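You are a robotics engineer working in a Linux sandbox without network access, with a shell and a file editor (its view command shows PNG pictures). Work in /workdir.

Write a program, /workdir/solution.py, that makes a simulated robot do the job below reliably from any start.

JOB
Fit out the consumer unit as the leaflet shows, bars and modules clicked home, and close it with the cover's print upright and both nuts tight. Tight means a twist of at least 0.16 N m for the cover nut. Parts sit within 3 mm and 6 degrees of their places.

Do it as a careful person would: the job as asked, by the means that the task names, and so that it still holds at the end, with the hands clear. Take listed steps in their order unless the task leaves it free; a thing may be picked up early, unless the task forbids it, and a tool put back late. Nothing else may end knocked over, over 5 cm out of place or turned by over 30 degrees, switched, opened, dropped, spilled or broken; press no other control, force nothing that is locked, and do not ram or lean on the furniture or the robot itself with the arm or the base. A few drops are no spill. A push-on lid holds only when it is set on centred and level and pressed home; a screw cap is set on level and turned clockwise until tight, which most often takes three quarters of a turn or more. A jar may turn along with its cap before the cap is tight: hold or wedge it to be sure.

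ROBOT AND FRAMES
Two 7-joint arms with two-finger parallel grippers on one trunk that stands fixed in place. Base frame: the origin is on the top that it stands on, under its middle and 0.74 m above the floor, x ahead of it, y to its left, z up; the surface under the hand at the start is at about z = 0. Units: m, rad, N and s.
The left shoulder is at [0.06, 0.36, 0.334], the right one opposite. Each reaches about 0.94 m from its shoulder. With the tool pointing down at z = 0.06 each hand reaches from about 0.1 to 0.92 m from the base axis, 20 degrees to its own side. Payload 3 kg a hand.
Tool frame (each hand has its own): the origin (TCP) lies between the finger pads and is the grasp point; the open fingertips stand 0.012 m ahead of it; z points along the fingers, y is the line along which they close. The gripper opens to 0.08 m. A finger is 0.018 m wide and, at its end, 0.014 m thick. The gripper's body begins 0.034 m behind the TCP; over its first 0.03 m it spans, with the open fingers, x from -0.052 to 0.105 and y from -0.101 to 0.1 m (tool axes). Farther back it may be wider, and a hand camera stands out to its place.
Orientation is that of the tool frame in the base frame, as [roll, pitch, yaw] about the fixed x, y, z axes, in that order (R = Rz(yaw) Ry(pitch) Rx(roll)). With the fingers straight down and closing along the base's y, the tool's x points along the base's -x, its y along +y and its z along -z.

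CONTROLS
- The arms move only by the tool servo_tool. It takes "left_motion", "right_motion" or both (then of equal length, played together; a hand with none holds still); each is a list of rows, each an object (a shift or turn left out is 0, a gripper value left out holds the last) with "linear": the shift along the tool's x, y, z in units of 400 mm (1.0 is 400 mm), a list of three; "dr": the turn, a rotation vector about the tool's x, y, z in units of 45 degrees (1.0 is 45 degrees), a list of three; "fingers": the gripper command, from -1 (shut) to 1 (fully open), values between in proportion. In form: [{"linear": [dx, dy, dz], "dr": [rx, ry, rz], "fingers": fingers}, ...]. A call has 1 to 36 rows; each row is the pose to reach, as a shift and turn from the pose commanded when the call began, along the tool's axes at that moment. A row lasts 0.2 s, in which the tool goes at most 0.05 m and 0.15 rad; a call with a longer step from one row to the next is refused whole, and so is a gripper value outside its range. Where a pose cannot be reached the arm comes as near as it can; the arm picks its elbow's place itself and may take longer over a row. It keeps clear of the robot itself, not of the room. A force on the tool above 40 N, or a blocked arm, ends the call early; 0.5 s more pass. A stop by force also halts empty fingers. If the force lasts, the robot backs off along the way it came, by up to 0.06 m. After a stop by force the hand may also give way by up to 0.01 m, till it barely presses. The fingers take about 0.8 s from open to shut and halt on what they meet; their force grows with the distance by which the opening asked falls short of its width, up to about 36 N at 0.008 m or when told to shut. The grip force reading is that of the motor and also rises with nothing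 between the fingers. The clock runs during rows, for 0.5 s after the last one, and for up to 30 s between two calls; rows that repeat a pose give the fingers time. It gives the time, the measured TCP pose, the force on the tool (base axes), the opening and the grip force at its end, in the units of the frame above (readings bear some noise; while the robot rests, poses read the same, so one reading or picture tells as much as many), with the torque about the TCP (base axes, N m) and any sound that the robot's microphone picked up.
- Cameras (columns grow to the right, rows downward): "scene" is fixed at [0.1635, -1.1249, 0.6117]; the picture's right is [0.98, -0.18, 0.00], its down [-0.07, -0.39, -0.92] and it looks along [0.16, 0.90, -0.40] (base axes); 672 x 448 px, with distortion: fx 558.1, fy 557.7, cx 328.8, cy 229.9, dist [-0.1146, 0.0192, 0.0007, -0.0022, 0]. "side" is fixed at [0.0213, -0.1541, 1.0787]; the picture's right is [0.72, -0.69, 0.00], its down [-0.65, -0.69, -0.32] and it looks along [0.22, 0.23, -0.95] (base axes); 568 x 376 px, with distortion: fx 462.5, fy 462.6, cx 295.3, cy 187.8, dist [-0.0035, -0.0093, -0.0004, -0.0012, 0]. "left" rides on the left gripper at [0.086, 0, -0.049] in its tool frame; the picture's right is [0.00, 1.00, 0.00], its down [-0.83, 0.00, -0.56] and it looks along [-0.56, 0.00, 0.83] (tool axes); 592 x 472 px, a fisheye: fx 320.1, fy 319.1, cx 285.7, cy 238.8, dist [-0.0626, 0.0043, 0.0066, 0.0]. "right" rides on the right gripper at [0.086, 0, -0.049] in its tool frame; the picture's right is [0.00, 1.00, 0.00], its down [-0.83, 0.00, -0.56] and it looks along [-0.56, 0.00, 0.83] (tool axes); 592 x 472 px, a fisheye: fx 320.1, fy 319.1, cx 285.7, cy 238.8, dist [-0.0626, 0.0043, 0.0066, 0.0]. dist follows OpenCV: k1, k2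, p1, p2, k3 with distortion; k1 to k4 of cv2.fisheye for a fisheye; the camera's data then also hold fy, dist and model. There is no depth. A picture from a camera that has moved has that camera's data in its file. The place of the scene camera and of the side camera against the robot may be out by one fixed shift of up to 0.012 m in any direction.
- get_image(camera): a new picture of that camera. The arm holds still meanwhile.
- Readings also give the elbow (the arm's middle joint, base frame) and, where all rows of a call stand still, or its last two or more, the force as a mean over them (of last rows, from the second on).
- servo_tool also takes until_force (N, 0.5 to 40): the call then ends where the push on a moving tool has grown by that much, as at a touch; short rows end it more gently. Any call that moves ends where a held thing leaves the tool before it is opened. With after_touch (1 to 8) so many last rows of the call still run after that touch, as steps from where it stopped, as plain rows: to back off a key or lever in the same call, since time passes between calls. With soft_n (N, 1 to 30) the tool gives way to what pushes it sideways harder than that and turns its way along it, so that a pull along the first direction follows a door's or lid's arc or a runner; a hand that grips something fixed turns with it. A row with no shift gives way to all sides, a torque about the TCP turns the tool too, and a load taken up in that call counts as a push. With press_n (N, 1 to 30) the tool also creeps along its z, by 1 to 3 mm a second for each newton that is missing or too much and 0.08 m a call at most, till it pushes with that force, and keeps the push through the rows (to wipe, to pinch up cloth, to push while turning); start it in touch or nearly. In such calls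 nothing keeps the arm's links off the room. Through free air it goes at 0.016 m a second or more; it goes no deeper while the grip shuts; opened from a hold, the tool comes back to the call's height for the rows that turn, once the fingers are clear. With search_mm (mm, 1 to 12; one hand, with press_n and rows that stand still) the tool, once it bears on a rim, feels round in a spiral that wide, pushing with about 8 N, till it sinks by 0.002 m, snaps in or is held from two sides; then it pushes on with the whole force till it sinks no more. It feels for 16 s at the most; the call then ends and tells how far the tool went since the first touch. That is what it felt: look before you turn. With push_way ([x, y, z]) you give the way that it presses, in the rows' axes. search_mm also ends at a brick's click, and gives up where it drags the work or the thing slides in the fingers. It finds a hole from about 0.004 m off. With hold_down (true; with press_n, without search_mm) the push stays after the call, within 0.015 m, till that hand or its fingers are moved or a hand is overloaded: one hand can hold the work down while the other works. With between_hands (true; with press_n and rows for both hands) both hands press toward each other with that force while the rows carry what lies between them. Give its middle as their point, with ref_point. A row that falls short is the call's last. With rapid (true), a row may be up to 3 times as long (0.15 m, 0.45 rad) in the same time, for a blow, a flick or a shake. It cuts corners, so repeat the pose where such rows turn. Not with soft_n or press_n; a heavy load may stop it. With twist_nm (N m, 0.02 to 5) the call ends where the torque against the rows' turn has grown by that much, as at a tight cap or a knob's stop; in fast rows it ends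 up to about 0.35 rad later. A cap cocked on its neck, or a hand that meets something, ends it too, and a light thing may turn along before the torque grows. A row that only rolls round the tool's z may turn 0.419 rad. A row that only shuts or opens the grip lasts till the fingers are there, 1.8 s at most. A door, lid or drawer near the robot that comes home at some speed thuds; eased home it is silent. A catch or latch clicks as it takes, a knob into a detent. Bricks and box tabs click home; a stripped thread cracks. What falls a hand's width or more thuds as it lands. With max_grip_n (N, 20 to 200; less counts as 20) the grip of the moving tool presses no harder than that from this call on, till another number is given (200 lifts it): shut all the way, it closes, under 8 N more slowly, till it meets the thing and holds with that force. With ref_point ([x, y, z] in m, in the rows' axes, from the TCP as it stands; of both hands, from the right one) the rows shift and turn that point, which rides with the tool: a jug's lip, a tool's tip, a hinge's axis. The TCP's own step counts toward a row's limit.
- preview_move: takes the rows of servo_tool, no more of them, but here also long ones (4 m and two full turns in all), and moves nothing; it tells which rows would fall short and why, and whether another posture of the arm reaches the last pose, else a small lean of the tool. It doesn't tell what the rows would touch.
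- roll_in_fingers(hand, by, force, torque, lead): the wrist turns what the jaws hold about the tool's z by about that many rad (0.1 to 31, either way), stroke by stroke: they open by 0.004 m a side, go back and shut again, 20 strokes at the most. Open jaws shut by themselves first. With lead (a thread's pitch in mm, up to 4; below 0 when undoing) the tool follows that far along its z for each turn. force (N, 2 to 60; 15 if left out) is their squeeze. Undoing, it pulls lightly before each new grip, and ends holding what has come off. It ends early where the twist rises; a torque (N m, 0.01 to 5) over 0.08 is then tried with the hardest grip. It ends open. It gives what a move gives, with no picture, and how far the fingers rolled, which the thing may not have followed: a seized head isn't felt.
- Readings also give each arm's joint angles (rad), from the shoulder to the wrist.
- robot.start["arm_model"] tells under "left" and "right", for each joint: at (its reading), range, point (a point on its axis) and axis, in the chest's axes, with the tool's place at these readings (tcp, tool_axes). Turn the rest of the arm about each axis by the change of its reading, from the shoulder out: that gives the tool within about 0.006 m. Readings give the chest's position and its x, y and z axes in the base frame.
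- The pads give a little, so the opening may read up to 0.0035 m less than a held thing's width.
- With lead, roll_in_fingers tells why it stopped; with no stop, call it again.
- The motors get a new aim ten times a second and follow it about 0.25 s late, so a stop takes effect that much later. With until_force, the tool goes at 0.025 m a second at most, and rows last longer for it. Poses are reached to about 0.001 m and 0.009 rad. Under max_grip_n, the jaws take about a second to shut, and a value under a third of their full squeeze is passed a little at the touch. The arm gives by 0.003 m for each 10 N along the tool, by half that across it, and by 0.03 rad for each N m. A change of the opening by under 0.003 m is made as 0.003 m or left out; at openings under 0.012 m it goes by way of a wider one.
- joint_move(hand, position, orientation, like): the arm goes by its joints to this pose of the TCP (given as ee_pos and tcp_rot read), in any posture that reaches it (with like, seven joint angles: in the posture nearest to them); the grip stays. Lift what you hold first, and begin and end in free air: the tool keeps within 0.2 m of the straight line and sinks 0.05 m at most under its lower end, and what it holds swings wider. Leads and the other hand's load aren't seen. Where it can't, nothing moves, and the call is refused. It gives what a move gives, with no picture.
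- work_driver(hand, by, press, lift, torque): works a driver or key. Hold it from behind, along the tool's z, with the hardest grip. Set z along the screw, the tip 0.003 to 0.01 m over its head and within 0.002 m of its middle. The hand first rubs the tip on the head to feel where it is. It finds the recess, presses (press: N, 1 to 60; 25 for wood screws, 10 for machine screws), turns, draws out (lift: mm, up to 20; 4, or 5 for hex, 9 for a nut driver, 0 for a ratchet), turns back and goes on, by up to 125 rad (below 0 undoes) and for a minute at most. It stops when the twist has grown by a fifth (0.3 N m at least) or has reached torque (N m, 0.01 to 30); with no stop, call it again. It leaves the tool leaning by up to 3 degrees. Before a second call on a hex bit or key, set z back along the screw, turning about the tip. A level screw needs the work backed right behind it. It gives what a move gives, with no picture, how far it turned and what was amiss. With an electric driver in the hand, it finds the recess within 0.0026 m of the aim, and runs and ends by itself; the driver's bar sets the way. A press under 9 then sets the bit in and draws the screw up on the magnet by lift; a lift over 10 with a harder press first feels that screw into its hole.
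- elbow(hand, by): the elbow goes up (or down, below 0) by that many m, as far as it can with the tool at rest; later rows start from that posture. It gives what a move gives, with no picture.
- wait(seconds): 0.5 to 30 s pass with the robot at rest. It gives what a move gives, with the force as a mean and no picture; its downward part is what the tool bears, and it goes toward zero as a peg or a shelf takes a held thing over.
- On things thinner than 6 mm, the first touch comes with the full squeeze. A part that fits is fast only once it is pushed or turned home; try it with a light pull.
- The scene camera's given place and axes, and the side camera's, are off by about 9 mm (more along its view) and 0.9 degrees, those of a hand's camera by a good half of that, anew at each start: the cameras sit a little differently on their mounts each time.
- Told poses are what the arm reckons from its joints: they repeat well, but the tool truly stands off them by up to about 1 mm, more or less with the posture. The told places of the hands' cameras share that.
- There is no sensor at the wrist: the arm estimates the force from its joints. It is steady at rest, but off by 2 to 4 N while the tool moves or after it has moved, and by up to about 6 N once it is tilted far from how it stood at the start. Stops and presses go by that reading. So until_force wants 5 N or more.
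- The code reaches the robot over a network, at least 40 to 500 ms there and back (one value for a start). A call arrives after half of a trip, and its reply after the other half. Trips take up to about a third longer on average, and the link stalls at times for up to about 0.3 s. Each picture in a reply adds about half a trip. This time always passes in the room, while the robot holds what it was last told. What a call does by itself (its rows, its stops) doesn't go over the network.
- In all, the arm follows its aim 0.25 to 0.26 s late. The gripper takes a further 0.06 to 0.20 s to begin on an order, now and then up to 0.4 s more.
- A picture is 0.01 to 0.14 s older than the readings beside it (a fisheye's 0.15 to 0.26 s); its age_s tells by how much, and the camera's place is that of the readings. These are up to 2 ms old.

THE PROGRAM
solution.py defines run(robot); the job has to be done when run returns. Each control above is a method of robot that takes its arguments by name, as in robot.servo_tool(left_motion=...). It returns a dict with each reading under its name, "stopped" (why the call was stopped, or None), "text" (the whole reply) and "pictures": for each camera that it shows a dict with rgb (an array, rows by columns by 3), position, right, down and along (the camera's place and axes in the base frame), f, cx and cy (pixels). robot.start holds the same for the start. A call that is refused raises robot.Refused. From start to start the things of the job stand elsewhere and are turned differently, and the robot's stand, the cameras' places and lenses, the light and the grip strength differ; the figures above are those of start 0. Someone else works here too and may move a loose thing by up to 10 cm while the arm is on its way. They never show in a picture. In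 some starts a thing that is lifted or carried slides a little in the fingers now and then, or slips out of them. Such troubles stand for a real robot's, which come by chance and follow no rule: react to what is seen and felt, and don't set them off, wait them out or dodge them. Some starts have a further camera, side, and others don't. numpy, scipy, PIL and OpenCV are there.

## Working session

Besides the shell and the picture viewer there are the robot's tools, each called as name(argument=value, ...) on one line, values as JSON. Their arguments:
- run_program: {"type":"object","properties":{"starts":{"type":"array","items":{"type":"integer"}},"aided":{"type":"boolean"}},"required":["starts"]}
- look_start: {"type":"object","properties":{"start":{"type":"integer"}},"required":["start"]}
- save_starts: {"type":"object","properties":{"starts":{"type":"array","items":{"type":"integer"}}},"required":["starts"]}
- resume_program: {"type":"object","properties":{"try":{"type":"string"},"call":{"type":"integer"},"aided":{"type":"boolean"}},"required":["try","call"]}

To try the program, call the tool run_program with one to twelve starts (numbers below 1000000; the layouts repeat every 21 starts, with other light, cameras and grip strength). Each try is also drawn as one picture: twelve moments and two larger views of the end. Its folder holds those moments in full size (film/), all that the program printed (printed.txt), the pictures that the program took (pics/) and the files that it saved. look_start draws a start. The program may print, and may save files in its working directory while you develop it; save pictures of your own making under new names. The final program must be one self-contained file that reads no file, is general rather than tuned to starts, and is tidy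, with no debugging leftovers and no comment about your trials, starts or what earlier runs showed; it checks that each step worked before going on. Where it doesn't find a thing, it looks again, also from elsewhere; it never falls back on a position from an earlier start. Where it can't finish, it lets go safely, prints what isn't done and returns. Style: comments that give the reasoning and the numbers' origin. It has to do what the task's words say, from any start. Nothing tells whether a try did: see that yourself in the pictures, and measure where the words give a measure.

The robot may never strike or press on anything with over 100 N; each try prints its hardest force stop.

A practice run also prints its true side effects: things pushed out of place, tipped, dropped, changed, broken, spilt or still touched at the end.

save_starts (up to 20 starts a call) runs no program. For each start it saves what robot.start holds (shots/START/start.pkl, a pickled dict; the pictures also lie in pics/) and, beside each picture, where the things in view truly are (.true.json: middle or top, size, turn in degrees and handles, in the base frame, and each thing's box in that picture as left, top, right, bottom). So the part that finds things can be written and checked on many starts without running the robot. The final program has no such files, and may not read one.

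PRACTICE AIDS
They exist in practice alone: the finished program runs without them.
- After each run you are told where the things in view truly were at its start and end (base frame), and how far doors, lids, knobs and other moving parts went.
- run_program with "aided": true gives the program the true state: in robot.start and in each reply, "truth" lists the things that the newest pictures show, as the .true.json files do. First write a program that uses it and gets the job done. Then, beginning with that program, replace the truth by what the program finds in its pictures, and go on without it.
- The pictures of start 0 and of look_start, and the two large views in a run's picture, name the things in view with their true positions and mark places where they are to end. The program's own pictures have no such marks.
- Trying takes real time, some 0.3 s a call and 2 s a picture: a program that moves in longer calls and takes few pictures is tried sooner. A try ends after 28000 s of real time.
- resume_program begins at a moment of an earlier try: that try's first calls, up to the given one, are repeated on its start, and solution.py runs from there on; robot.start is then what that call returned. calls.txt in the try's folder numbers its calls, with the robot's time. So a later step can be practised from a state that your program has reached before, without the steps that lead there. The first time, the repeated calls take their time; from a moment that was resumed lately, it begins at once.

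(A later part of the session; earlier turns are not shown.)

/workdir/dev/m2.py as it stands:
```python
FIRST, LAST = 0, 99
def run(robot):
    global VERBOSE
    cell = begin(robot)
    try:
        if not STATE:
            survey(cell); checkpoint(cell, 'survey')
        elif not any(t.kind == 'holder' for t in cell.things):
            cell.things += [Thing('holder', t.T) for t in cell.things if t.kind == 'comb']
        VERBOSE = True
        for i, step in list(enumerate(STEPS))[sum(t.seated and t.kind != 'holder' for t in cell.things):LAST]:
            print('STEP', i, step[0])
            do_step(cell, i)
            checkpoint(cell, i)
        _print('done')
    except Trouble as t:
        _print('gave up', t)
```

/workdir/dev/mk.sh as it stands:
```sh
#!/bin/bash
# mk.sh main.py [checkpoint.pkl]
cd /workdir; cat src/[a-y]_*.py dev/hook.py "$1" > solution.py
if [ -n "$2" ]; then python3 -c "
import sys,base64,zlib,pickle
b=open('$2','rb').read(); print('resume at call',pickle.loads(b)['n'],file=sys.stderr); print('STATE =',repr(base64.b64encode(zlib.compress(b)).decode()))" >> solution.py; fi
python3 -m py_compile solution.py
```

```bash
cd /workdir; cat src/i_grasp.py src/i_turn.py
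```

```text
# ---------------------------------------------------------------- choosing a grasp

RELEASE = 5 * MM  # how much wider than a thing the jaws open to let go of it in a tight place
DIP = 9  # degrees by which the comb goes in aslant


class Grasp:
    """The tool's pose G in a thing's frame, the thing's width there and the opening to come with."""

    def __init__(self, cost, G, width, opening, seats=False, held=None):
        self.cost, self.G, self.width, self.opening = cost, G, width, opening
        self.seats = seats  # the thing may go home in this grasp, if there is room for the hand
        self.held = inv(G) if held is None else held


def from_above(cost, point, yaw, lean, width, opening, seats=True, skew=0):
    """A grasp given in mm and degrees. Jaws that close askew turn the thing into line."""
    G, aligned = (pose(np.array(point) * MM, downward(angle * DEG, lean * DEG)) for angle in (yaw + skew, yaw))
    return Grasp(cost, G, width * MM, opening * MM, seats, inv(aligned))


def grasps(kind):
    """Ways to hold a thing, the plainest first. The odd ones serve only to move it out of a corner."""
    found = []
    for yaw, lean in itertools.product((0, 180), (0, 15, -15, 30, -30, 45, -45, 60, -60)):
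        cost = 0.6 * abs(lean)
        aside = np.sin(lean * DEG) * (1 if yaw else -1)  # how far the hand leans over to the thing's right
        drop = 12 * np.cos(lean * DEG) + 9 * abs(aside)  # the fingers' lowest corner below the TCP
        if kind in MODULES:
            # By the nose, 3 mm above the shoulders, with the fingers clear of the neighbour on the left.
            wide = kind in ('red', 'yellow')
            x = 3 * (not wide) + 7 * aside
            found.append(from_above(cost, (x, 0, SHOULDER + 3 + drop), yaw, lean, 45, 58, -0.1 < aside < 0.6))
            if abs(lean) > 40:
                found.append(from_above(cost + 5, (np.sign(aside) * (8 + 9 * wide), 0, SHOULDER + 2 + drop), yaw, lean, 45, 58, False))
            width = 35.6 if wide else 17.6
            found += [from_above(40 + cost + 0.3 * abs(y), (0, y, z), yaw + 90, lean, width, width + 12, False)
                      for y, z in ((0, 58), (15, 58), (-15, 58), (30, 38), (-30, 38))]
        elif kind in BARS and abs(lean) <= 30:
            # Low on the plastic, or by the brass where the hand must stay high. Off the middle a bar would droop.
            found += [from_above(cost, (0, 0, 4.5 + drop), yaw, lean, 14, 28), from_above(cost + 20, (0, 0, 15.5 + drop), yaw, lean, 8, 22)]
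        elif kind == 'inlet':
            for skew in (0, 25, -25):
                found += [from_above(cost + abs(skew), (0, 0, 12 + drop), yaw, lean, 13.6, 28 + 0.5 * abs(skew),
                                skew == 0 and abs(lean) <= 30, skew),
                          from_above(cost + 15 + 1.5 * abs(skew), (0, 0, 12 + drop), yaw + 90, lean, 30.4, 46, False, 0.6 * skew)]
        elif kind == 'comb' and lean == 0:
            # Near one end and by the top 7 mm, so that the far end dips when the hand is upright.
            found += [from_above(0, (end * 38, 0, 26), yaw, end * DIP * (1 if yaw else -1), 8, 24) for end in (-1, 1)]
        elif kind == 'cover' and abs(lean) <= 30:
            found += [from_above(cost, (0, y, COVER_TOP + 2.5 + drop), yaw, lean, 12, 30) for y in (-60, 60)]
        elif kind == 'nut' and abs(lean) <= 30:
            found += [from_above(cost, (0, 0, 10.5 + drop), yaw + swing, lean, 19.5, 34, lean == 0) for swing in range(0, 180, 30)]
    return sorted(found, key=lambda g: g.cost)


def hand_gap(poses, opening, solids):
    poses = np.array(poses)
    return box_gap(carry_balls(poses[:, :3, :3], poses[:, :3, 3], balls(HAND_BALLS + finger_balls(opening))), solids)


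def access(arm, T, opening, solids, load, margin=0.002, straight=False, own=()):
    """The best way down to the tool pose T and up again: (cost, posture above, pose above), or None.

    `load` are points of what the hand brings or takes, in the tool frame, and `own` its boxes as it lies.
    A `straight` way is upright.
    """
    def load_gap(P):
        return box_gap(carry_balls(P[None, :3, :3], P[None, :3, 3], load), solids)[0]

    obstacles, fingers, sunk = solids + list(own), balls(finger_balls(opening)), min(load_gap(T), 0)
    if hand_gap([T], opening, obstacles) < margin:
        return None
    outward = (T[:3, 3] - arm.chain.shoulder) * [1, 1, 0]
    ways = [UP] if straight else [UP, UP - 0.7 * T[:3, 2], UP - 4 * T[:3, 2], UP + 0.6 * outward / np.linalg.norm(outward)]
    options, tried = arm.ranked(T, fingers, low=True), []
    for cost, start in options:
        # From a much twisted posture the servo swings the elbow back, and the tool strays meanwhile.
        twisted = abs(start[2]) + abs(wrap(start[4], np.pi)) > 1.6
        if twisted or len(tried) > 3 or any(np.abs(start - q).max() < 0.3 for q in tried):
            continue
        tried.append(start)
        for way in ways:
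            q = start
            for rise in np.arange(0.015, 0.25, 0.015):
                above = moved(T, way / way[2] * rise)
                q = arm.chain.follow(q, above)
                if arm.spare(q[None], fingers, low=True)[0] < 0 or hand_gap([above], opening, obstacles) < margin or load_gap(above) < sunk - 0.001:
                    break
                if rise > 0.055 and arm.spare(q[None], np.r_[fingers, load])[0] > 0.002:
                    return cost + 5 * (way is not UP), q, above
    return None


class Choice:
    """An arm and a grasp for a thing, with the way to it, and a key by which to bar it if it fails."""

    def __init__(self, cost, arm, grasp, way, key):
        self.cost, self.arm, self.grasp, self.posture, self.above, self.key = cost, arm, grasp, way[1], way[2], key


def twins(kind, T):
    """The poses in which a thing looks and works the same."""
    count = {'nut': 12, 'neutral': 2, 'earth': 2, 'inlet': 2, 'comb': 2}.get(kind, 1)
    return [T @ flat(0, 0, 2 * np.pi * i / count) for i in range(count)]


def delivery(arm, thing, held, width, goals, margin=-0.0005):
    """The best way to bring a held thing down to one of some goals: (cost, posture above, pose above, goal), or None."""
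    solids, load = arm.cell.solids(without=thing), thing.shape.wire(held)
    ways = []
    for goal in goals:
        way = access(arm, goal @ inv(held), width, solids, np.zeros((1, 4)), margin, straight=True)
        if way and hand_gap([goal @ inv(held)], width + RELEASE, solids) > margin:
            q, above = way[1:]
            for _ in range(10):
                if arm.spare(q[None], np.r_[balls(finger_balls(width)), load])[0] > 0.002:
                    ways.append((way[0], q, above, goal))
                    break
                above = raised(above, 0.015)
                q = arm.chain.follow(q, above)
    return min(ways, key=lambda w: w[0], default=None)


def choose(cell, thing, T, goal=None, barred=(), limit=np.inf):
    """The best grasp on a thing at T; with a goal, one in which it can also go home there."""
    solids, best = cell.solids(without=thing), None
    for index, grasp in enumerate(grasps(thing.kind)):
        if grasp.cost > (best.cost if best else limit) - 8:
            break
        for arm in cell.arms:
            key = thing, arm.side, index
            if key in barred or (goal is not None and not grasp.seats):
                continue
            way = access(arm, T @ grasp.G, grasp.opening, solids, thing.shape.wire(grasp.held))
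            home = way and (goal is None and (0,) or delivery(arm, thing, grasp.held, grasp.width, twins(thing.kind, goal)))
            if home:
                cost = grasp.cost + way[0] + home[0] + 20 * np.linalg.norm(T[:2, 3] - arm.chain.shoulder[:2])
                if cost < (best.cost if best else limit):
                    best = Choice(cost, arm, grasp, way, key)
    return best


def arcs(T, ahead):
    """Ways for a bar to glide along its own length (`ahead` is 1 or -1) while it turns, as lists of poses."""
    for length, bend in itertools.product(np.arange(0.03, 0.2, 0.03), np.arange(-75, 76, 15) * DEG):
        count = int(length / 0.01)
        half = flat(0, 0, bend / count / 2)
        if abs(bend) < length / 0.07:  # in a tighter curve the end would be dragged sideways
            yield list(itertools.accumulate([half @ pose((ahead * 0.01, 0, 0)) @ half] * count, np.matmul, initial=T))


def fingerholds(cell, bar, ahead, solids):
    """Ways to set the shut fingertips on a bar's front end, best first: (cost, arm, tool pose on the bar, way down)."""
    found = []
    for yaw, lean in itertools.product(range(0, 360, 15), (55, 50, 45, 35, 20, -20, -30, -40)):
        # The fingertips' lower edge is 9 mm off the tool's axis and 12 mm ahead of the TCP.
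        G = pose((ahead * 0.03, 0, 0.022), downward(yaw * DEG, lean * DEG)) @ pose((0.009 * np.sign(lean), 0, -0.012))
        hand = apply(bar.T @ G, balls(HAND_BALLS)[:, :3])
        if min(np.linalg.norm(hand[:, :2] - arm.chain.shoulder[:2], axis=1).min() for arm in cell.arms) < 0.105:
            continue
        for arm in cell.arms:
            way = access(arm, bar.T @ G, SHUT, solids, np.zeros((1, 4)), 0.004)
            if way:
                found.append((way[0] + 0.3 * abs(lean) + 0.3 * abs(yaw % 180 - 90), arm, G, way))
    return sorted(found, key=lambda hold: hold[0])


def glide_plans(cell, bar, goal):
    """A bar that lies across the way to an arm's base leaves no room for the hand's long side. Fingertips on its
    top can tow it elsewhere; only along its length, or it would topple.

    Yields (arm, the tool's pose on the bar, way down, the bar's poses), the most promising first.
    """
    solids, outline = cell.solids(without=bar), bar.shape.wire(WORLD)[::3]
    bases = np.array([arm.chain.shoulder[:2] for arm in cell.arms])
    ends = []
    for ahead in (-1, 1):
        holds = fingerholds(cell, bar, ahead, solids)
        for path in arcs(bar.T, ahead):
            poses = np.array(path)
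            points = carry_balls(poses[:, :3, :3], poses[:, :3, 3], outline)
            room = np.minimum(box_gap(points, solids[1:]), np.linalg.norm(points[..., None, :2] - bases, axis=-1).min(axis=(1, 2)) - 0.075)
            inside = [cv2.pointPolygonTest(cell.table, tuple(map(float, T[:2, 3])), True) for T in (path[0], path[-1])]
            if room.min() > min(room[0] - 0.001, 0.008) and inside[1] > min(inside[0], 0.02):
                sides = apply(path[-1], [(0, -0.1, 0), (0, 0.1, 0), (0, 0, 0)])[:, None, :2]  # the hand will reach so far
                merit = min(np.linalg.norm(sides - bases, axis=-1).min(), 0.15) + 0.5 * min(room[-1], 0.03) - 0.0005 * len(path)
                ends.append((merit, path, holds))
    for target in (goal, None):
        for _, path, holds in sorted(ends, key=lambda end: -end[0]):
            tows = (hold for hold in holds if hand_gap(path @ hold[2], SHUT, solids).min() > 0.004
                    and all(hold[1].clear_along(hold[3][1], [hold[3][2], *(path @ hold[2])], SHUT)))
            tow = next(tows, None)
            if tow and (target is None or choose(cell, bar, path[-1], target, limit=65)):
                yield tow[1:] + (path,)


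# ---------------------------------------------------------------- standing up what has fallen

@functools.lru_cache
def pinches(kind):
    """Every way to close the jaws on two parallel faces of a thing: tool poses, widths, and the areas that the pads get."""
    shape, found = SHAPES[kind], []
    pad = np.array(list(itertools.product(range(-8, 9, 2), range(-7, 12, 2))))
    finger = np.array(list(itertools.product(np.arange(-10.5, 11, 3), np.arange(-22.5, 14, 3))))
    for axis in range(3):
        # The thing's near and far surfaces along the closing axis, on a 1 mm grid across it.
        frame = np.roll(np.eye(3), axis - 1, axis=0)
        half = np.abs(frame.T) @ shape.size / 2 / MM
        x, z = np.meshgrid(np.arange(-100, 101), np.arange(-100, 101), indexing='ij')
        starts = shape.centre + np.c_[x.ravel(), 0 * x.ravel(), z.ravel()] * MM @ frame.T
        faces = [1 - shape.cast(starts + s * frame[:, 1], np.tile(-s * frame[:, 1], (len(starts), 1)))[0].reshape(x.shape) for s in (1, -1)]
        places = np.array(list(itertools.product(*(np.r_[-np.arange(3, h + 10, 3), np.arange(0, h + 10, 3)] for h in half[[0, 2]]))))
        for R in turn(1, np.arange(0, 360, 15) * DEG):
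            under = [np.round(places[:, None] + part @ R[::2, ::2].T).astype(int) + 100 for part in (pad, finger)]
            pads, fingers = ([face[spots[..., 0], spots[..., 1]] for face in faces] for spots in under)
            outer = [np.maximum(p.max(axis=1), f.max(axis=1)) for p, f in zip(pads, fingers)]
            touch = [p > o[:, None] - 0.4 * MM for p, o in zip(pads, outer)]
            # Pads that bear on different spots would twist the thing out.
            area = np.minimum(np.minimum(*(t.sum(axis=1) for t in touch)), 3 * (touch[0] & touch[1]).sum(axis=1) + 6) * 4
            width = outer[0] + outer[1]
            for i in np.flatnonzero((area >= 12) & (width < 0.069) & (width > 0.006)):
                middle = shape.centre + frame @ (places[i, 0] * MM, (outer[0][i] - outer[1][i]) / 2, places[i, 1] * MM)
                found += [(pose(middle, frame @ R @ turn(2, flip)), width[i], area[i]) for flip in (0, np.pi)]
    return [np.array(column) for column in zip(*found)]


def over_table(tools, openings):
    """How far the hand is above the table: the corners of its fingertips exactly, the rest less 3 mm to spare."""
    tips = tools[:, 2, 3] + 0.012 * tools[:, 2, 2] - 0.009 * np.abs(tools[:, 2, 0]) - (openings / 2 + 0.014) * np.abs(tools[:, 2, 1])
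    body = carry_balls(tools[:, :3, :3], tools[:, :3, 3], balls(HAND_BALLS))
    return np.minimum(tips, (body[..., 2] - body[..., 3]).min(axis=1) - 0.003)


def resting_poses(kind):
    """(turnings still needed, pose) for the ways in which a thing may be set down. The comb does not stand on its teeth."""
    return sorted(((TURNINGS[kind][i], SHAPES[kind].resting(FACES[i])) for i in range(kind == 'comb', 5) if TURNINGS[kind][i] < 3),
                  key=lambda rest: rest[0])


def turnings(cell, thing, T, barred=(), most=2):
    """Yields, best first, (choice, turnings left, resting pose): how to take a thing that lies at T, and how it can be
    set down in that grasp. Leaning one way to take it and the other way to set it down turns it by a quarter."""
    G, width, area = pinches(thing.kind)
    tools, opening = T @ G, np.minimum(width + 0.014, OPEN)
    lean, roll = np.arccos(np.clip(-tools[:, 2, 2], -1, 1)) / DEG, np.arcsin(np.abs(tools[:, 2, 1]).clip(0, 1)) / DEG
    usable = np.flatnonzero((lean < 62) & (roll < 40) & (over_table(tools, opening) > 0.0012))
    # A thing droops where its weight has a long lever on a small patch of the pads.
    lever = np.linalg.norm((tools[:, :3, 3] - apply(T, thing.shape.centre))[:, :2], axis=1) / MM
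    cost = 0.25 * lean + 0.3 * roll + (100 + 4 * lever) / np.sqrt(np.minimum(area, 200))
    solids, own = cell.solids(without=thing), thing.shape.solids(T)
    near = [s for s in solids[1:] if box_gap(np.r_[T[:3, 3], 0.26][None], [s]) < 0] + own
    for part in np.array_split(usable, len(usable) // 200 + 1):
        for size in np.unique(opening[part].round(3)):
            same = part[opening[part].round(3) == size]
            gap = hand_gap(tools[same], size, near) / MM
            cost[same] += np.where(gap > 0.7, 4 * np.clip(5 - gap, 0, 5), np.inf)
    options = []
    for left, rest in resting_poses(thing.kind):
        there = rest @ G[usable]
        fits = (np.abs(there[:, 2, 1]) < 0.01) & (there[:, 2, 2] < 0.01) & (over_table(there, opening[usable]) > 0.002)
        totals = cost[usable] + 70 * left + 0.25 * np.arccos(np.clip(-there[:, 2, 2], -1, 1)) / DEG
        options += [(total, i, left, rest) for total, i in zip(totals[fits], usable[fits]) if np.isfinite(total) and left <= most]
    tried = collections.Counter()
    for total, i, left, rest in sorted(options, key=lambda o: o[0]):
        for arm in sorted(cell.arms, key=lambda arm: np.linalg.norm(arm.chain.shoulder - T[:3, 3])):
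            key = thing, arm.side, G[i, :3, :3].round(2).tobytes()
            tried[key, left] += 1
            if key not in barred and tried[key, left] in (1, 6):
                grasp = Grasp(cost[i], G[i], width[i], opening[i])
                way = access(arm, tools[i], opening[i], solids, thing.shape.wire(grasp.held), 0.0005, own=own)
                if way:
                    tried[key, left] = 6
                    yield Choice(total, arm, grasp, way, key), left, rest
```

```bash
cd /workdir; cat src/j_handle.py
```

```text
# ---------------------------------------------------------------- taking, carrying and putting down

TOUCH = 8  # N: twice the error of the force reading while the arm moves


def sight(arm, thing):
    """Measure a thing on the table afresh from where the arm stands, and see that its neighbours are still there."""
    cell, view = arm.cell, arm.look()
    for other in [t for t in cell.things if not t.seated and np.linalg.norm(t.T[:2, 3] - thing.T[:2, 3]) < 0.13]:
        scene = cell.scene(without=other)
        edges = Edges(view, other.shape, other.T, scene)
        if other is thing or (len(edges.points) > 40 and edges.support(other.T[None], 3)[0] < 0.3):
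            T, support = refine([view], other.shape, other.T, scene, span=6)
            debug(f'sight {other.kind} {support:.2f}', inv(other.T) @ T)
            if support > (0.5 if other is thing else 0.3):
                other.T = T if other is thing else other.T
            else:
                cell.lose(other)
                raise Trouble(f'the {other.kind} is no longer in its place')


def check_load(arm):
    if arm.opening < arm.width - 4 * MM:
        raise Trouble(f'the {arm.load.kind} has slipped out of the fingers')


def pick(choice, thing):
    """False if it turns out that the hand cannot get there that way."""
    arm, grasp = choice.arm, choice.grasp
    arm.take_over()
    try:
        arm.travel(choice.posture)
    except NoWay:
        return False
    if arm.opening < 0.055:
        arm.grip(0.06)
    before = thing.T
    sight(arm, thing)
    T = thing.T @ grasp.G
    way = choice.above[:3, 3] - (before @ grasp.G)[:3, 3]
    above, near = moved(T, way), moved(T, way / way[2] * 0.04)
    if hand_gap([T, near], grasp.opening, arm.cell.solids(without=thing)).min() < 0.0005 or not arm.reaches([above, near, T]):
        return False
    arm.move(above, opening=grasp.opening)
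    arm.move(near, step=0.015)
    touched = arm.go(T, step=0.005, until_force=TOUCH)
    blocked = touched and np.linalg.norm((arm.tool - T)[:3, 3]) > 2.5 * MM
    if not blocked:
        arm.go(raised(arm.aim, 0.7 * MM * bool(touched)), opening=SHUT)
    if blocked or not -4 * MM < arm.opening - grasp.width < 2.5 * MM:
        arm.grip(grasp.opening)
        arm.go(above)
        arm.cell.lose(thing)
        raise Trouble(f'the fingers did not close on the {thing.kind} as they should')
    # The jaws centre and align the thing; along the pads it stays where it was, however far off the hand has stopped.
    arm.load, arm.held, arm.width = thing, moved(grasp.held, (inv(arm.tool) @ T)[:3, 3] * [1, 0, 1]), arm.opening
    arm.move(above, step=0.015)
    check_load(arm)
    return True


def locate_unit(cell, view):
    """The unit as this camera sees it now, so that the camera's and the arm's own errors cancel."""
    fixed = [t for t in cell.things if t.seated and t.kind in MODULES + BARS]
    shape = Shape(np.concatenate([SHAPES['unit'].rows] + [t.shape.shifted((inv(cell.unit) @ t.T)[:3, 3]) for t in fixed]))
    others = [(t.shape, t.T) for t in cell.things if t not in fixed]
    unit, support = fit([view], shape, cell.unit, others, [0.0015] * 3 + [0.004] * 3, (4, 3, 2, 1.5))
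    debug(f'unit {support:.2f}', inv(cell.unit) @ unit)
    return unit if support > 0.6 else cell.unit


def observe(arm):
    """From one picture: how the load sits in the fingers, and where the unit is."""
    cell, thing, view = arm.cell, arm.load, arm.look()
    check_load(arm)
    others, T = cell.scene(without=thing), arm.tool @ arm.held
    # Flat pads leave a thing free only to slide between them and to turn about their common axis.
    slid = scan([view], thing.shape, T, others, grid(x=np.arange(-9, 9.1, 1.5), z=np.arange(-6, 12.1, 1.5), pitch=range(-16, 17, 4)), 3, arm.tool)
    slid, slid_support = fit([view], thing.shape, T, others, (0.001, 0.0005, 0.0015, 0.005, 0.03, 0.005), (4, 3, 2, 1.5), arm.tool, slid)
    T, support = fit([view], thing.shape, T, others, (0.0004, 0.0003, 0.0004, 0.003, 0.005, 0.003), (3, 2, 1.5), arm.tool)
    debug(f'held {thing.kind} {support:.2f}', inv(arm.tool) @ T @ inv(arm.held))
    debug(f'slid {thing.kind} {slid_support:.2f}', inv(arm.tool) @ slid @ inv(arm.held))
    if slid_support > support + 0.15:
        T, support = slid, slid_support
    if support < 0.45:
        raise Trouble(f'the {thing.kind} does not sit in the fingers as it should')
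    arm.held, thing.T = inv(arm.tool) @ T, T
    return locate_unit(cell, view)


def carry(arm, goals):
    """Bring the load above the one of some equal goals that suits the arm, and return that."""
    way = delivery(arm, arm.load, arm.held, arm.width, goals, margin=-0.002)
    if way is None:
        raise Trouble(f'the {arm.side} arm cannot bring the {arm.load.kind} there in this grasp')
    arm.travel(way[1])
    check_load(arm)
    return way[3]


def let_go(arm, opening):
    """Take the weight off, open, and rise till the hand is above everything."""
    arm.go(arm.tool)
    arm.load.T = arm.tool @ arm.held
    arm.grip(opening)
    arm.load = None
    withdraw(arm)


def withdraw(arm):
    """Straight up until the hand and its load are above everything."""
    T, q = arm.aim, arm.q
    for _ in range(12):
        if box_gap(arm.chain.body(q[None], arm.burden())[-1], arm.cell.keep_out()[-2:])[0] > ROOM_GAP + 0.003:
            break
        T = raised(T, 0.015)
        q = arm.chain.follow(q, T)
    if T is not arm.aim:
        arm.go(T, step=0.015)


def put_down(arm, spot):
    thing = arm.load
    carry(arm, [spot])
    T = spot @ inv(arm.held)
    arm.move(raised(T, 0.03), step=0.015)
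    arm.go(raised(T, -0.003), step=0.003, until_force=TOUCH - 2)
    check_load(arm)
    let_go(arm, arm.width + 12 * MM)
    thing.T, thing.tries = spot, 0


def free_spots(arm, thing, grasp, rest, away=None):
    """Up to twelve clear places, best first, where an arm can set a thing down in a resting pose; not near `away`."""
    cell = arm.cell
    solids, plain, outline = cell.solids(without=thing), grasps(thing.kind)[0], thing.shape.wire(rest)[::3]
    spots = []
    for x, y in itertools.product(np.arange(0.15, 0.5, 0.025), np.arange(-0.5, 0.5, 0.025)):
        inside = cv2.pointPolygonTest(cell.table, (float(x), float(y)), True)
        near = [s for s in solids if np.linalg.norm(s[0][:2, 3] - (x, y)) < np.linalg.norm(s[1]) + 0.2]
        if inside < min(np.linalg.norm(outline[:, :2], axis=1).max(), 0.08) or box_gap(balls([(x / MM, y / MM, 10, 18)]), near[1:]) < 0:
            continue
        if away is not None and np.linalg.norm(away.T[:2, 3] - (x, y)) < 0.15:
            continue
        poses = np.array([flat(x, y, yaw_of(cell.unit) + yaw) for yaw in np.arange(-180, 180, 30) * DEG])
        room = box_gap(carry_balls(poses[:, :3, :3], poses[:, :3, 3], outline), near[1:])
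        poses = poses @ rest
        fits = (room > 0.014) & (hand_gap(poses @ inv(grasp.held), grasp.width + 12 * MM, near[1:]) > 0.003)
        if rest[2, 2] > 0.9:
            fits &= hand_gap(poses @ plain.G, plain.opening, near) > 0.002
        from_bases = min(np.linalg.norm(arm.chain.shoulder[:2] - (x, y)) for arm in cell.arms)
        # Best are roomy places away from the arms' bases that need a short trip and little turning.
        spots += [(min(r, 0.05) + 0.3 * min(from_bases, 0.28) - 0.03 * np.linalg.norm(thing.T[:2, 3] - (x, y))
                   - 0.008 * np.linalg.norm(untwist(inv(thing.T) @ T)[3:]), T) for r, T in zip(room[fits], poses[fits])]
    usable = (T for _, T in sorted(spots, key=lambda s: -s[0])[:400] if delivery(arm, thing, grasp.held, grasp.width + 7 * MM, [T], margin=0.001))
    return list(itertools.islice(usable, 12))


def onward(cell, thing, spots, goal, limit=np.inf):
    """Of some places for a thing, the one from which it best goes on to its goal, or at least can be taken at less cost than `limit`."""
    for target, most in ((goal, 35), (goal, 65), (None, min(50, limit))):
        for T in spots:
            if choose(cell, thing, T, target, limit=most):
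                return T
    return None


def set_aside(arm, goal):
    """Put down whatever the hand holds, the right way up if it can."""
    cell, thing = arm.cell, arm.load
    grasp = Grasp(0, inv(arm.held), arm.width, arm.width)
    homes = [T for t in cell.things if t.kind == 'holder' and thing.kind == 'comb' for T in twins('comb', t.T)]
    home = delivery(arm, thing, arm.held, arm.width, homes)
    if home:
        return put_down(arm, home[3])
    for left, rest in resting_poses(thing.kind):
        spots = free_spots(arm, thing, grasp, rest)
        if spots:
            best = None if left else onward(cell, thing, spots, goal)
            return put_down(arm, spots[0] if best is None else best)
    raise Trouble(f'there is no room to put the {thing.kind} down')


def stand_up(cell, thing, goal, barred):
    """Bring a fallen thing one turning nearer to standing. False if no hand can."""
    for choice, left, rest in itertools.islice(turnings(cell, thing, thing.T, barred), 10):
        spots = free_spots(choice.arm, thing, choice.grasp, rest)
        if left:
            spot = next((T for T in spots[::3] if next(turnings(cell, thing, T, most=left - 1), None)), None)
        else:
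            spot = onward(cell, thing, spots, goal)
        if spot is not None:
            debug(f'turn {thing.kind} {choice.arm.side} cost {choice.cost:.0f} left {left} w {choice.grasp.width:.3f} {_fmt(thing.T @ choice.grasp.G)} -> {_fmt(spot @ choice.grasp.G)}')
            if pick(choice, thing):
                put_down(choice.arm, spot)
                cell.lose(thing)  # only a new look tells that it stands, and which way round
            else:
                barred.add(choice.key)
            return True
    return False


def tow(cell, bar, goal):
    for arm, G, (_, posture, above), path in itertools.islice(glide_plans(cell, bar, goal), 0, 24, 3):
        arm.take_over()
        arm.travel(posture)
        sight(arm, bar)
        tools, above = bar.T @ inv(path[0]) @ path @ G, bar.T @ inv(path[0]) @ above
        debug(f'tow {arm.side} {_fmt(tools[0])} -> {_fmt(tools[-1])}')
        if not arm.reaches([above, *tools]):
            continue
        way = (above - tools[0])[:3, 3] / (above - tools[0])[2, 3]
        arm.move(above, opening=SHUT)
        arm.move(moved(tools[0], 0.012 * way), step=0.015)
        arm.move(raised(tools[0], 0.004), step=0.004)
        arm.go(raised(tools[0], -0.004), step=0.001, until_force=TOUCH - 2)
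        # One more millimetre adds about 4 N, so that the fingertips stay on through the arm's small errors.
        sink = arm.tool[2, 3] - tools[0][2, 3] - MM
        arm.play([raised(T, sink) for T in tools], until_force=25)
        bar.T = flat(*(arm.tool @ inv(G))[:2, 3], yaw_of(arm.tool @ inv(G)))
        withdraw(arm)
        return
    raise Trouble(f'no hand can get at the {bar.kind} bar')


def shift(cell, thing, goal, barred):
    """Stand a thing in a better place; if no hand can get at it, a neighbour that is in the way. False if neither works."""
    def in_the_way(other):
        cell.things.remove(other)
        way = next(turnings(cell, thing, thing.T, barred), None) if thing.fallen else choose(cell, thing, thing.T, barred=barred)
        cell.things.append(other)
        return way

    near = [t for t in cell.loose() if t is not thing and not t.fallen and t.kind != 'comb'
            and np.linalg.norm(t.T[:2, 3] - thing.T[:2, 3]) < 0.13 + t.shape.radius / 2]
    for mover in itertools.chain([] if thing.fallen else [thing], filter(in_the_way, near)):
        choice = choose(cell, mover, mover.T, barred=barred)
        if choice and mover is thing:
            spot = onward(cell, thing, free_spots(choice.arm, thing, choice.grasp, resting_poses(thing.kind)[0][1]), goal, choice.cost - 10)
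        else:
            spot = choice and next(iter(free_spots(choice.arm, mover, choice.grasp, resting_poses(mover.kind)[0][1], thing)), None)
        if spot is not None:
            debug(f'shift {mover.kind} {choice.key[1:]} cost {choice.cost:.0f} {_fmt(mover.T @ choice.grasp.G)} {_fmt(spot)}')
            if pick(choice, mover):
                put_down(choice.arm, spot)
            else:
                barred.add(choice.key)
            return True
    return False


def fetch(cell, kind, goals):
    """Take a thing of this kind so that it can go to its goal. First all that has fallen is stood up, from the top
    down; and if no thing can be taken so, one is moved to a better place."""
    barred, goal = set(), goals[kind]
    for _ in range(14):
        if cell.last_seen or not cell.loose(kind):
            find_again(cell)
        fallen = sorted((t for t in cell.things if t.fallen), key=lambda t: -apply(t.T, t.shape.centre)[2])
        if any(stand_up(cell, t, goals[t.kind], barred) for t in fallen):
            continue
        things = cell.loose(kind)
        if not things:
            raise Trouble(f'no loose {kind} is to be seen')
        choices = [(None if t.fallen else choose(cell, t, t.T, goal, barred, 65), t) for t in things]
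        choice, thing = min(choices, key=lambda c: c[0].cost if c[0] else np.inf)
        if choice:
            debug(f'choice {choice.key[1:]} cost {choice.cost:.0f} q {choice.posture.round(1)} {_fmt(thing.T @ choice.grasp.G)}')
            if pick(choice, thing):
                return choice.arm
            barred.add(choice.key)
        elif kind in BARS and face_of(thing.shape, thing.T) == 0:
            tow(cell, thing, goal)
        elif not any(shift(cell, t, goal, barred) for t in things):
            break
    raise Trouble(f'no hand can get at the {kind}')
```

```bash
cd /workdir; cat src/k_seat.py src/l_close.py src/y_run.py
```

```text
# ---------------------------------------------------------------- setting parts in

def at(x, y, z):
    return pose(np.array([x, y, z]) * MM)


def press(arm):
    """Push down from a touch until it clicks. The arm gives 3 to 5 mm for each 10 N and stops by itself at 40 N."""
    arm.cell.heard = ''
    arm.go(arm.tool)
    idle = arm.force
    for _ in range(14):
        # A pressing arm also bends sideways; its aim follows, or friction would take up the push.
        push = arm.force - idle
        step = -2 * MM if push[2] < 20 else -1.2 * MM
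        if arm.go(moved(arm.aim, np.r_[0.15 * MM * push[:2], step]), step=0.003) or arm.cell.heard or push[2] > 30:
            break
    return bool(arm.cell.heard)


def line_up(arm, place, entry, lead=np.eye(4)):
    """Bring the load to 5 mm above its guides, which start `entry` above its place. Returns that place as seen from there."""
    cell = arm.cell
    place = inv(cell.unit) @ carry(arm, twins(arm.load.kind, cell.unit @ place))
    T = observe(arm) @ lead @ place @ inv(arm.held)
    if not arm.reaches([raised(T, entry + 0.02), raised(T, -0.008)]):
        raise Trouble(f'the {arm.side} arm cannot get down to the place of the {arm.load.kind}')
    arm.move(pose((*T[:2, 3], arm.aim[2, 3]), T[:3, :3]))
    arm.move(raised(T, entry + 0.025), step=0.015)
    arm.move(raised(T, entry + 0.005), step=0.005, until_force=TOUCH + 4)
    return observe(arm) @ place


def home_in(arm, goal, height, points):
    """Bring some points of the load `height` above where they are at its goal, to within 0.3 mm sideways.

    The joints stick, so the tool stops up to 1 mm beside its aim, but much alike each time it comes down from above.
    Returns the goal to aim at.
    """
    aim = goal
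    for _ in range(6):
        arm.move(raised(aim, height + 0.006) @ inv(arm.held), step=0.005)
        arm.move(raised(aim, height) @ inv(arm.held), step=0.002)
        reached = raised(arm.tool @ arm.held, -height)
        debug('home', inv(goal) @ reached)
        if np.abs(apply(reached, points) - apply(goal, points))[:, :2].max() < 0.3 * MM:
            break
        aim = aim @ twist(0.7 * untwist(inv(reached) @ goal))
    return aim


def feel_down(arm, goal, entry, sunk, tries):
    """Lower the load to within `sunk` of its goal. If it lands on a rim, try again beside that, by `tries` in mm."""
    for dx, dy in tries:
        T = moved(goal, arm.cell.unit[:3, :3] @ (dx * MM, dy * MM, 0)) @ inv(arm.held)
        arm.move(raised(T, entry + 0.002), step=0.004)
        arm.go(raised(T, -0.001), step=0.002, until_force=TOUCH - 2)
        check_load(arm)
        debug(f'touch {dx} {dy}', inv(goal) @ arm.tool @ arm.held)
        if arm.tool[2, 3] - T[2, 3] < sunk:
            return
        arm.move(pose((*arm.aim[:2, 3], T[2, 3] + entry + 0.002), T[:3, :3]), step=0.004)
    raise Trouble(f'the {arm.load.kind} does not go in')


ROUND = [(0, 0), (0, 0.8), (0, -0.8), (1.2, 0), (-1.2, 0), (1.2, 1.2), (-1.2, -1.2), (1.2, -1.2), (-1.2, 1.2)]


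def click_home(arm, goal, place):
    thing = arm.load
    clicked = press(arm)
    debug(f'pressed {clicked}', inv(goal) @ arm.tool @ arm.held)
    if not clicked:
        raise Trouble(f'the {thing.kind} does not click')
    let_go(arm, arm.width + RELEASE + MM)
    thing.T, thing.seated = arm.cell.unit @ place, True


def fit_bar(arm, place):
    goal = line_up(arm, place, 0.003)
    feel_down(arm, goal, 0.003, 0.0025, ROUND)
    click_home(arm, goal, place)


def fit_module(arm, place):
    """Down beside the row, then along the rail until it lies against its neighbour, which gives its exact place."""
    goal = line_up(arm, place, 0.0055, at(4, 0, 0))
    feel_down(arm, goal, 0.0055, 0.004, [(2.5, dy) for dy in (0, 0.8, -0.8, 1.6, -1.6)])
    left = -arm.cell.unit[:3, 0]
    arm.go(raised(arm.tool, 0.7 * MM))
    arm.go(moved(arm.aim, 4.5 * MM * left), step=0.0007, until_force=TOUCH - 2)
    debug('beside', inv(goal) @ arm.tool @ arm.held)
    click_home(arm, goal, place)


def placed(arm, thing, place):
    """Whether a picture shows a thing in its place, to within 2 mm."""
    cell, view = arm.cell, arm.look()
    thing.T = cell.unit @ place
    goal = locate_unit(cell, view) @ place
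    T, support = fit([view], thing.shape, goal, cell.scene(without=thing), [0.002] * 3 + [0.02] * 3, (4, 3, 2, 1.5))
    debug(f'placed {support:.2f}', inv(goal) @ T)
    return support > 0.7 and np.linalg.norm((T - goal)[:3, 3]) < 2 * MM


def confirm(arm, thing, place):
    thing.seated = placed(arm, thing, place)
    if not thing.seated:
        arm.cell.lose(thing)
        raise Trouble(f'the {thing.kind} is not down in its place')


def fit_inlet(arm, place):
    """An inlet slides down over the wall by its own weight; nothing clicks."""
    thing, goal = arm.load, line_up(arm, place, 0.024)
    feel_down(arm, goal, 0.024, 0.012, ROUND)
    let_go(arm, arm.width + 8 * MM)
    confirm(arm, thing, place)


# ---------------------------------------------------------------- comb, cover and nuts

COMB_SEAT = at(0, SLOT_Y, RAIL_SEAT + SHOULDER - TOOTH)
TIGHT = 0.16  # N m, from the job


def dip_comb(arm, hover):
    """A finger does not fit between the comb and the modules' noses, so the comb cannot be held till it is in.
    Held aslant, its far tooth reaches 6 mm into its slot. That guides the other teeth as the comb drops."""
    cell = arm.cell
    hover = inv(cell.unit) @ carry(arm, twins('comb', cell.unit @ hover))
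    above = arm.aim
    arm.move(moved(above, -0.095 * cell.unit[:3, 1]))  # grey on grey does not show, so it is measured over the wood
    observe(arm)
    arm.move(above)
    arm.move(raised(cell.unit @ hover @ inv(arm.held), 0.012), step=0.015)
    unit = locate_unit(cell, arm.look())
    end = np.sign(inv(arm.held)[0, 3])
    far = at(-54 * end, 0, 0)
    # Swinging down about the slot's rim draws the tooth's tip 0.5 mm outward.
    goal = unit @ hover @ at(0.5 * end + (0, 1.3, -1.3)[arm.load.tries % 3], 0, 0) @ far @ pose(R=turn(1, -end * DIP * DEG)) @ inv(far)
    tips = apply(inv(unit) @ goal @ inv(arm.held), [(-0.009, 0, 0.012), (0.009, 0, 0.012)])[:, 2].min()
    T = home_in(arm, raised(goal, (RAIL_SEAT + NOSE + 1) * MM - tips), 0.009, far[None, :3, 3]) @ inv(arm.held)
    across = unit[:3, 1] * MM
    # The tooth has 0.85 mm of play. Weaving from side to side, it also finds its slot from twice as far.
    weave = [(0, 7), (0, 5.5), (0, 4.5), (1, 4.2), (1.8, 4), (0.6, 3.7), (-0.6, 3.4), (-1.8, 3), (-0.6, 2.6), (0, 2), (0, 1), (0, 0)]
    blocked = arm.play([moved(T, y * across + z * MM * UP) for y, z in weave], until_force=TOUCH + 4)
    twists = []
    for y in () if blocked else (2.2, -2.2, 0):
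        arm.go(moved(T, y * across), step=0.001)
        twists.append(arm.torque[2])
    check_load(arm)
    debug(f'comb twists {twists} {arm.opening}', inv(T) @ arm.tool)
    # In its slot, the tooth 92 mm from the fingers resists those sidesteps with some 3 N each.
    if blocked or abs(twists[0] - twists[1]) < 0.25:
        raise Trouble('the comb does not find its slots')


def fingertips_on(arm, T):
    """Set the open fingertips down on something at the tool pose T in the unit. Returns how much too high they stay."""
    cell, opening = arm.cell, 0.06
    arm.grip(opening)
    ways = [(access(arm, cell.unit @ P, opening, cell.solids(), np.zeros((1, 4)), -0.002, True), P) for P in (T, T @ flat(0, 0, np.pi))]
    if not any(way for way, _ in ways):
        raise NoWay(f'the {arm.side} hand cannot get there')
    way, T = min((w for w in ways if w[0]), key=lambda w: w[0][0])
    arm.travel(way[1])
    T = locate_unit(cell, arm.look()) @ T
    arm.move(raised(T, 0.025), step=0.015)
    arm.go(raised(T, -0.004), step=0.002, until_force=TOUCH - 2)
    return T


def fit_comb(arm, hover):
    cell, comb = arm.cell, arm.load
    dip_comb(arm, hover)
    let_go(arm, 0.013)
    comb.T = cell.unit @ COMB_SEAT
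    T = fingertips_on(arm, COMB_SEAT @ pose((0, 0.003, 0.033), downward(90 * DEG)))
    debug('touch', inv(T) @ arm.tool)
    if arm.tool[2, 3] > T[2, 3] + 2 * MM:
        arm.go(arm.aim, press_n=12, search_mm=3)
        debug('searched', inv(T) @ arm.tool)
    comb.seated = abs(arm.tool[2, 3] - T[2, 3]) < 2 * MM
    arm.go(arm.tool)
    withdraw(arm)
    if not comb.seated:
        cell.lose(comb)
        raise Trouble('the comb is not down in its slots')


def fit_cover(arm, place):
    """The window leaves 0.7 mm round the modules' noses, the holes 1 mm round the studs."""
    cover, goal = arm.load, line_up(arm, place, 0.016)
    goal = home_in(arm, goal, 0.015, [(side * STUD_X * MM, 0, COVER_TOP * MM) for side in (-1, 1)])
    feel_down(arm, goal, 0.013, 0.003, ROUND[:1])
    let_go(arm, 0.024)
    confirm(arm, cover, place)


def twist_home(arm):
    """A stroke with the hardest grip. Returns the greatest twist that the nut bore, as a mean of three readings.

    The jaws ride over the knurl's twelve corners at 0.3 to 0.4 N m; the stroke ends before that, or spans one corner.
    """
    start = arm.aim
    arm.move(start @ flat(0, 0, -0.75), turn_step=0.3)
    idle, twists, most = arm.torque[2], [0, 0], 0
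    arm.grip(SHUT)
    for angle in np.linspace(-0.7, 0, 18):
        arm.go(start @ flat(0, 0, angle), turn_step=0.05)
        twists.append(arm.torque[2] - max(idle, 0))
        most = max(most, np.mean(twists[-3:]))
        if most > 1.7 * TIGHT:
            break
    arm.go(arm.tool)
    arm.grip(0.03)
    debug(f'twist {idle:.2f} {arm.torque[2]:.2f} {np.round(twists[2:], 2)}')
    return most


def fit_nut(arm, place):
    """The stud's top 3.5 mm lead the nut in; its thread then takes about six turns of 1 mm."""
    cell, nut = arm.cell, arm.load
    goal = line_up(arm, place, 0.014)
    feel_down(arm, home_in(arm, raised(goal, 0.006), 0.006, np.zeros((1, 3))), 0.004, 0.0018, ROUND)
    # The fingers sweep all round the stud, so their tips stay 2.5 mm above the modules' levers.
    hub = moved(goal, (RAIL_SEAT + LEVER + 2.5 + 12) * MM * UP - place[2, 3] * UP)[:3, 3]
    arm.load, nut.T, rolled = None, cell.unit @ place, 0
    for _ in range(20):
        stroke = cell.call('roll_in_fingers', hand=arm.side, by=6.3, lead=1, torque=0.08).get('fingers rolled', 0)
        if arm.opening < 0.015:
            break
        debug(f'rolled {stroke} {_fmt(arm.tool)} {arm.opening}')
        rolled, arm.aim = rolled + stroke, arm.tool
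        arm.move(pose(hub, downward(yaw_of(arm.tool))))
        # The twist reads within 0.04 N m.
        if (stroke < 6 or rolled > 7 * 6.3) and twist_home(arm) > TIGHT + 0.04:
            withdraw(arm)
            return confirm(arm, nut, place)
        if rolled > 12 * 6.3:
            break
    cell.lose(nut)
    arm.grip(0.03)
    raise Trouble('the nut does not get tight')


# ---------------------------------------------------------------- the job

STEPS = ([('neutral', fit_bar, at(-POCKET_X, POCKET_Y, POCKET_SEAT)), ('earth', fit_bar, at(POCKET_X, POCKET_Y, POCKET_SEAT))]
         + [('inlet', fit_inlet, at(side * NOTCH_X, WALL_Y, NOTCH_SEAT)) for side in (-1, 1)]
         + [(colour, fit_module, at(x, 0, RAIL_SEAT)) for colour, x in ROW]
         + [('comb', fit_comb, raised(COMB_SEAT, 0.021)), ('cover', fit_cover, at(0, 0, WALL_TOP))]
         + [('nut', fit_nut, at(side * STUD_X, 0, WALL_TOP + COVER_TOP)) for side in (1, -1)])


def recover(cell):
    """After a trouble: note what has slipped away, and get the hands up."""
    for arm in cell.arms:
        cell.call('wait', seconds=0.5)
        arm.aim = arm.tool
        if arm.load is not None and arm.opening < arm.width - 4 * MM:
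            arm.load.T = arm.tool
            cell.lose(arm.load)
            arm.load = None
        withdraw(arm)


def do_step(cell, index):
    """One step, with new attempts as long as there is hope. What has twice failed to go in is put down and taken afresh."""
    kind, method, place = STEPS[index]
    goals = {kind: cell.unit @ place for kind, _, place in STEPS + STEPS[:index:-1] + [STEPS[index]]}
    for _ in range(10):
        try:
            arm = next((arm for arm in cell.arms if arm.load is not None), None)
            if arm and (arm.load.kind != kind or arm.load.tries % (3 if kind == 'comb' else 2) == 0):
                set_aside(arm, goals[arm.load.kind])
                arm = None
            arm = arm or fetch(cell, kind, goals)
            try:
                return method(arm, place)
            finally:
                if arm.load is not None:
                    arm.load.tries += 1
        except Trouble as trouble:
            print(f'{kind}: {trouble}')
            recover(cell)
    raise Trouble(f'the {kind} could not be fitted')
```

```bash
cd /workdir; ls runs/031_start1 | head -30; dev/mk.sh dev/m2.py runs/031_start1/ck_16.pkl; cat dev/ed.py; cat dev/m3.py | head -30
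```

```text
calls.txt
ck_15.pkl
ck_16.pkl
film
film.png
log.txt
pics
printed.txt
solution.py
v076.pkl
v076.png
v077.pkl
v077.png
v078.pkl
v078.png
v079.pkl
v079.png
v080.pkl
v080.png
v081.pkl
v081.png
v082.pkl
v082.png
v083.pkl
v083.png
v084.pkl
v084.png
v085.pkl
v085.png
v086.pkl
def sub(f,a,b):
    f='/workdir/'+f; s=open(f).read(); assert s.count(a)==1,(f,a,s.count(a)); open(f,'w').write(s.replace(a,b))
def between(f,a,b,new):
    f='/workdir/'+f; s=open(f).read(); assert s.count(a)==1,(f,a,s.count(a)); i=s.index(a); j=s.index(b,i+1) if b else len(s); open(f,'w').write(s[:i]+new+s[j:])
def run(robot):
    global VERBOSE
    cell = begin(robot); VERBOSE = 0; a = cell.right
    cell.call('wait', seconds=0.5); a.aim = a.tool; hub = a.tool[:2, 3]
    yaws = [yaw_of(cell.unit) + (-15 + k * 180) * DEG for k in (0, 1)]
    yaw = min(yaws, key=lambda y: abs(wrap(y - yaw_of(a.tool))))
    for z in (0.1095, 0.1025, 0.1095, 0.1025, 0.1025):
        a.move(pose((*hub, 0.1095), downward(yaw + 30 * DEG)), turn_step=0.3)
        a.move(pose((*hub, z), downward(yaw + 30 * DEG))); idle = a.torque[2]; tw = []
        a.grip(SHUT); T0 = a.aim; g = cell.call('wait', seconds=0.5)['right_grip_force']
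        for ang in np.linspace(0.1, 1.0, 16):
            a.go(T0 @ flat(0, 0, ang), turn_step=0.05); tw.append(a.torque[2])
        a.go(a.tool); a.grip(0.03)
        print(z, g, f'idle {idle:.2f} {a.torque[2]:.2f} mean {np.mean(tw[2:]):.3f}', np.round(tw, 2), a.q[6])
        a.move(raised(a.aim, 0.1095 - z))
    withdraw(a)resume at call 741
```

resume_program(try="031_start1", call=741, aided=true)

```text
start 1: the program ran to its end; ended at 1560 s after 123 calls; force stops 0; side effects: none; picture: runs/032_start1/film.png
truly, at the start (base frame, m): cable inlet middle [0.179, 0.039, 0.012], turned -79.0 degrees; cable inlet middle [0.204, -0.055, 0.012], turned -119.0 degrees; comb busbar middle [0.485, -0.22, 0.015], turned -90.0 degrees; consumer unit cover middle [0.379, 0.387, 0.028], turned -88.0 degrees; neutral bar middle [0.17, 0.242, 0.011], turned -56.0 degrees; earth bar middle [0.221, 0.338, 0.011], turned -115.0 degrees; red main switch middle [0.393, -0.284, 0.037], turned -80.0 degrees; yellow trip switch middle [0.396, -0.162, 0.037], turned -87.0 degrees; purple marked breaker middle [0.22, -0.301, 0.037], turned -81.0 degrees; blue marked breaker middle [0.184, -0.128, 0.037], turned -83.0 degrees; blue marked breaker middle [0.239, -0.354, 0.037], turned -84.0 degrees; black marked breaker middle [0.183, -0.242, 0.037], turned -92.0 degrees; green marked breaker middle [0.364, -0.444, 0.037], turned -91.0 degrees; green marked breaker middle [0.297, -0.143, 0.037], turned -117.0 degrees; stair timer module middle [0.385, -0.207, 0.035], turned -93.0 degrees; blank module middle [0.368, -0.344, 0.033], turned -98.0 degrees
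truly, at the end (base frame, m): cable inlet middle [0.272, -0.01, 0.033], turned -90.0 degrees; cable inlet middle [0.272, 0.11, 0.033], turned 89.0 degrees; comb busbar middle [0.324, 0.049, 0.067], turned 90.0 degrees; consumer unit cover middle [0.361, 0.05, 0.073], turned -90.0 degrees; neutral bar middle [0.422, 0.11, 0.036], turned -90.0 degrees; earth bar middle [0.422, -0.01, 0.036], turned -90.0 degrees; red main switch middle [0.36, 0.149, 0.059], turned -90.0 degrees; yellow trip switch middle [0.36, 0.113, 0.059], turned -90.0 degrees; purple marked breaker middle [0.36, 0.086, 0.059], turned -90.0 degrees; blue marked breaker middle [0.36, 0.068, 0.059], turned -90.0 degrees; blue marked breaker middle [0.36, 0.05, 0.059], turned -90.0 degrees; black marked breaker middle [0.36, 0.032, 0.059], turned -90.0 degrees; green marked breaker middle [0.36, -0.004, 0.059], turned -90.0 degrees; green marked breaker middle [0.36, 0.014, 0.059], turned -90.0 degrees; stair timer module middle [0.36, -0.022, 0.057], turned -90.0 degrees; blank module middle [0.36, -0.04, 0.055], turned -90.0 degrees
done
```

```bash
cd /workdir; cat runs/032_start1/log.txt | cut -c1-230 | head -90; cat runs/032_start1/printed.txt
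```

```text
STEP 17 nut
   choice ('right', 3) cost 9 q [ 0.1  0.1  0.   2.7  0.   0.4 -0. ] [ 477.3 -326.9   22.5] yaw -173.0 tilt 0.0 
   v84   sight nut 0.94 0.9 1.0 0.0 -0 0 52
   v85   held nut 0.78 -0.1 -0.0 -0.1 0 -0 0
   slid nut 0.81 -0.1 0.1 -0.4 -0 1 -0
   unit 0.86 -0.2 -0.1 -0.2 -0 0 0
   v86   held nut 0.90 -0.1 0.0 -0.2 -0 -0 -0
   slid nut 0.95 -0.2 0.3 -0.3 -0 -2 -0
   unit 0.81 -0.0 -0.3 -0.1 0 -0 0
   home 0.1 0.1 0.4 2 -2 -5
   [1096] servo r 358.7 -83.4 110.9 F 0 1 1 w19.0  touch
   touch 0 0 0.6 -0.6 -0.2 4 -2 -5
   rolled 6.301 [360.1 -82.9 110.4] yaw -151.7 tilt 0.4 0.0313 
   rolled 6.301 [360.2 -82.8 108.6] yaw -152.7 tilt 0.3 0.0313 
   rolled 6.301 [359.9 -82.9 108.9] yaw -154.0 tilt 0.6 0.0313 
   rolled 6.301 [359.3 -83.2 107.7] yaw -155.3 tilt 0.4 0.0309 
   rolled 6.301 [360.1 -83.  108.9] yaw -155.8 tilt 0.2 0.0296 
   [1287] roll_ r 359.6 -83.1 107.4 F -2 0 1 w29.9  the twist at the wrist rose to the torque asked for
   rolled 5.742 [359.6 -83.1 107.4] yaw -87.8 tilt 0.6 0.0299 
   twist -0.02 0.08 [0.12 0.12 0.19 0.07 0.05 0.06 0.12 0.07 0.08 0.16 0.14 0.16 0.17 0.25 0.25 0.18 0.2  0.39] 
   v87   unit 0.88 -0.1 0.1 -0.4 -0 1 -0
   placed 0.89 -1.0 -0.1 0.6 0 -3 -0
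== checkpoint 17 after call 804 clock 1308 cpu 12
STEP 18 nut
   choice ('right', 7) cost 11 q [ 0.1  0.3 -0.   2.3 -0.   0.5  0.2] [ 585.6 -307.5   22.5] yaw 174.0 tilt 0.0 
   v88   sight nut 0.90 -2.3 -0.3 0.0 0 -0 -0
   v89   held nut 0.84 -0.1 0.0 -0.1 -0 -0 0
   slid nut 0.90 -0.1 0.2 -0.2 -0 -1 0
   unit 1.00 0.0 -0.6 -0.5 0 -0 -0
   v90   held nut 0.90 -0.2 0.1 -0.3 -0 -0 -0
   slid nut 0.93 -0.3 0.2 -0.3 -0 -4 -0
   unit 1.00 0.1 -0.3 -0.1 0 0 -0
   home 0.2 0.0 1.0 2 0 1
   [1342] servo r 359.7 182.7 110.7 F 0 -2 2 w19.0  touch
   touch 0 0 -0.4 -0.9 -0.3 2 3 1
   rolled 6.301 [359.8 182.8 109.8] yaw -121.1 tilt 0.3 0.0313 
   rolled 6.301 [359.9 183.  107.8] yaw -122.3 tilt 0.3 0.0313 
   rolled 6.301 [360.  182.8 108.5] yaw -123.2 tilt 0.1 0.0313 
   rolled 6.301 [359.9 183.  108.6] yaw -124.7 tilt 0.0 0.0309 
   rolled 6.301 [360.2 183.5 109. ] yaw -125.7 tilt 0.3 0.0309 
   [1540] roll_ r 359.8 182.8 108.2 F -1 0 0 w30.9  the twist at the wrist rose to the torque asked for
   rolled 5.655 [359.8 182.8 108.2] yaw -129.7 tilt 0.9 0.0309 
   twist 0.00 0.05 [0.15 0.09 0.01 0.04 0.02 0.04 0.16 0.06 0.1  0.17 0.26 0.16 0.27 0.23 0.31 0.2  0.32] 
   v91   unit 1.00 0.1 -0.6 -0.2 0 0 -0
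   placed 0.85 0.5 0.4 0.2 0 2 0
== checkpoint 18 after call 864 clock 1560 cpu 18
done
```

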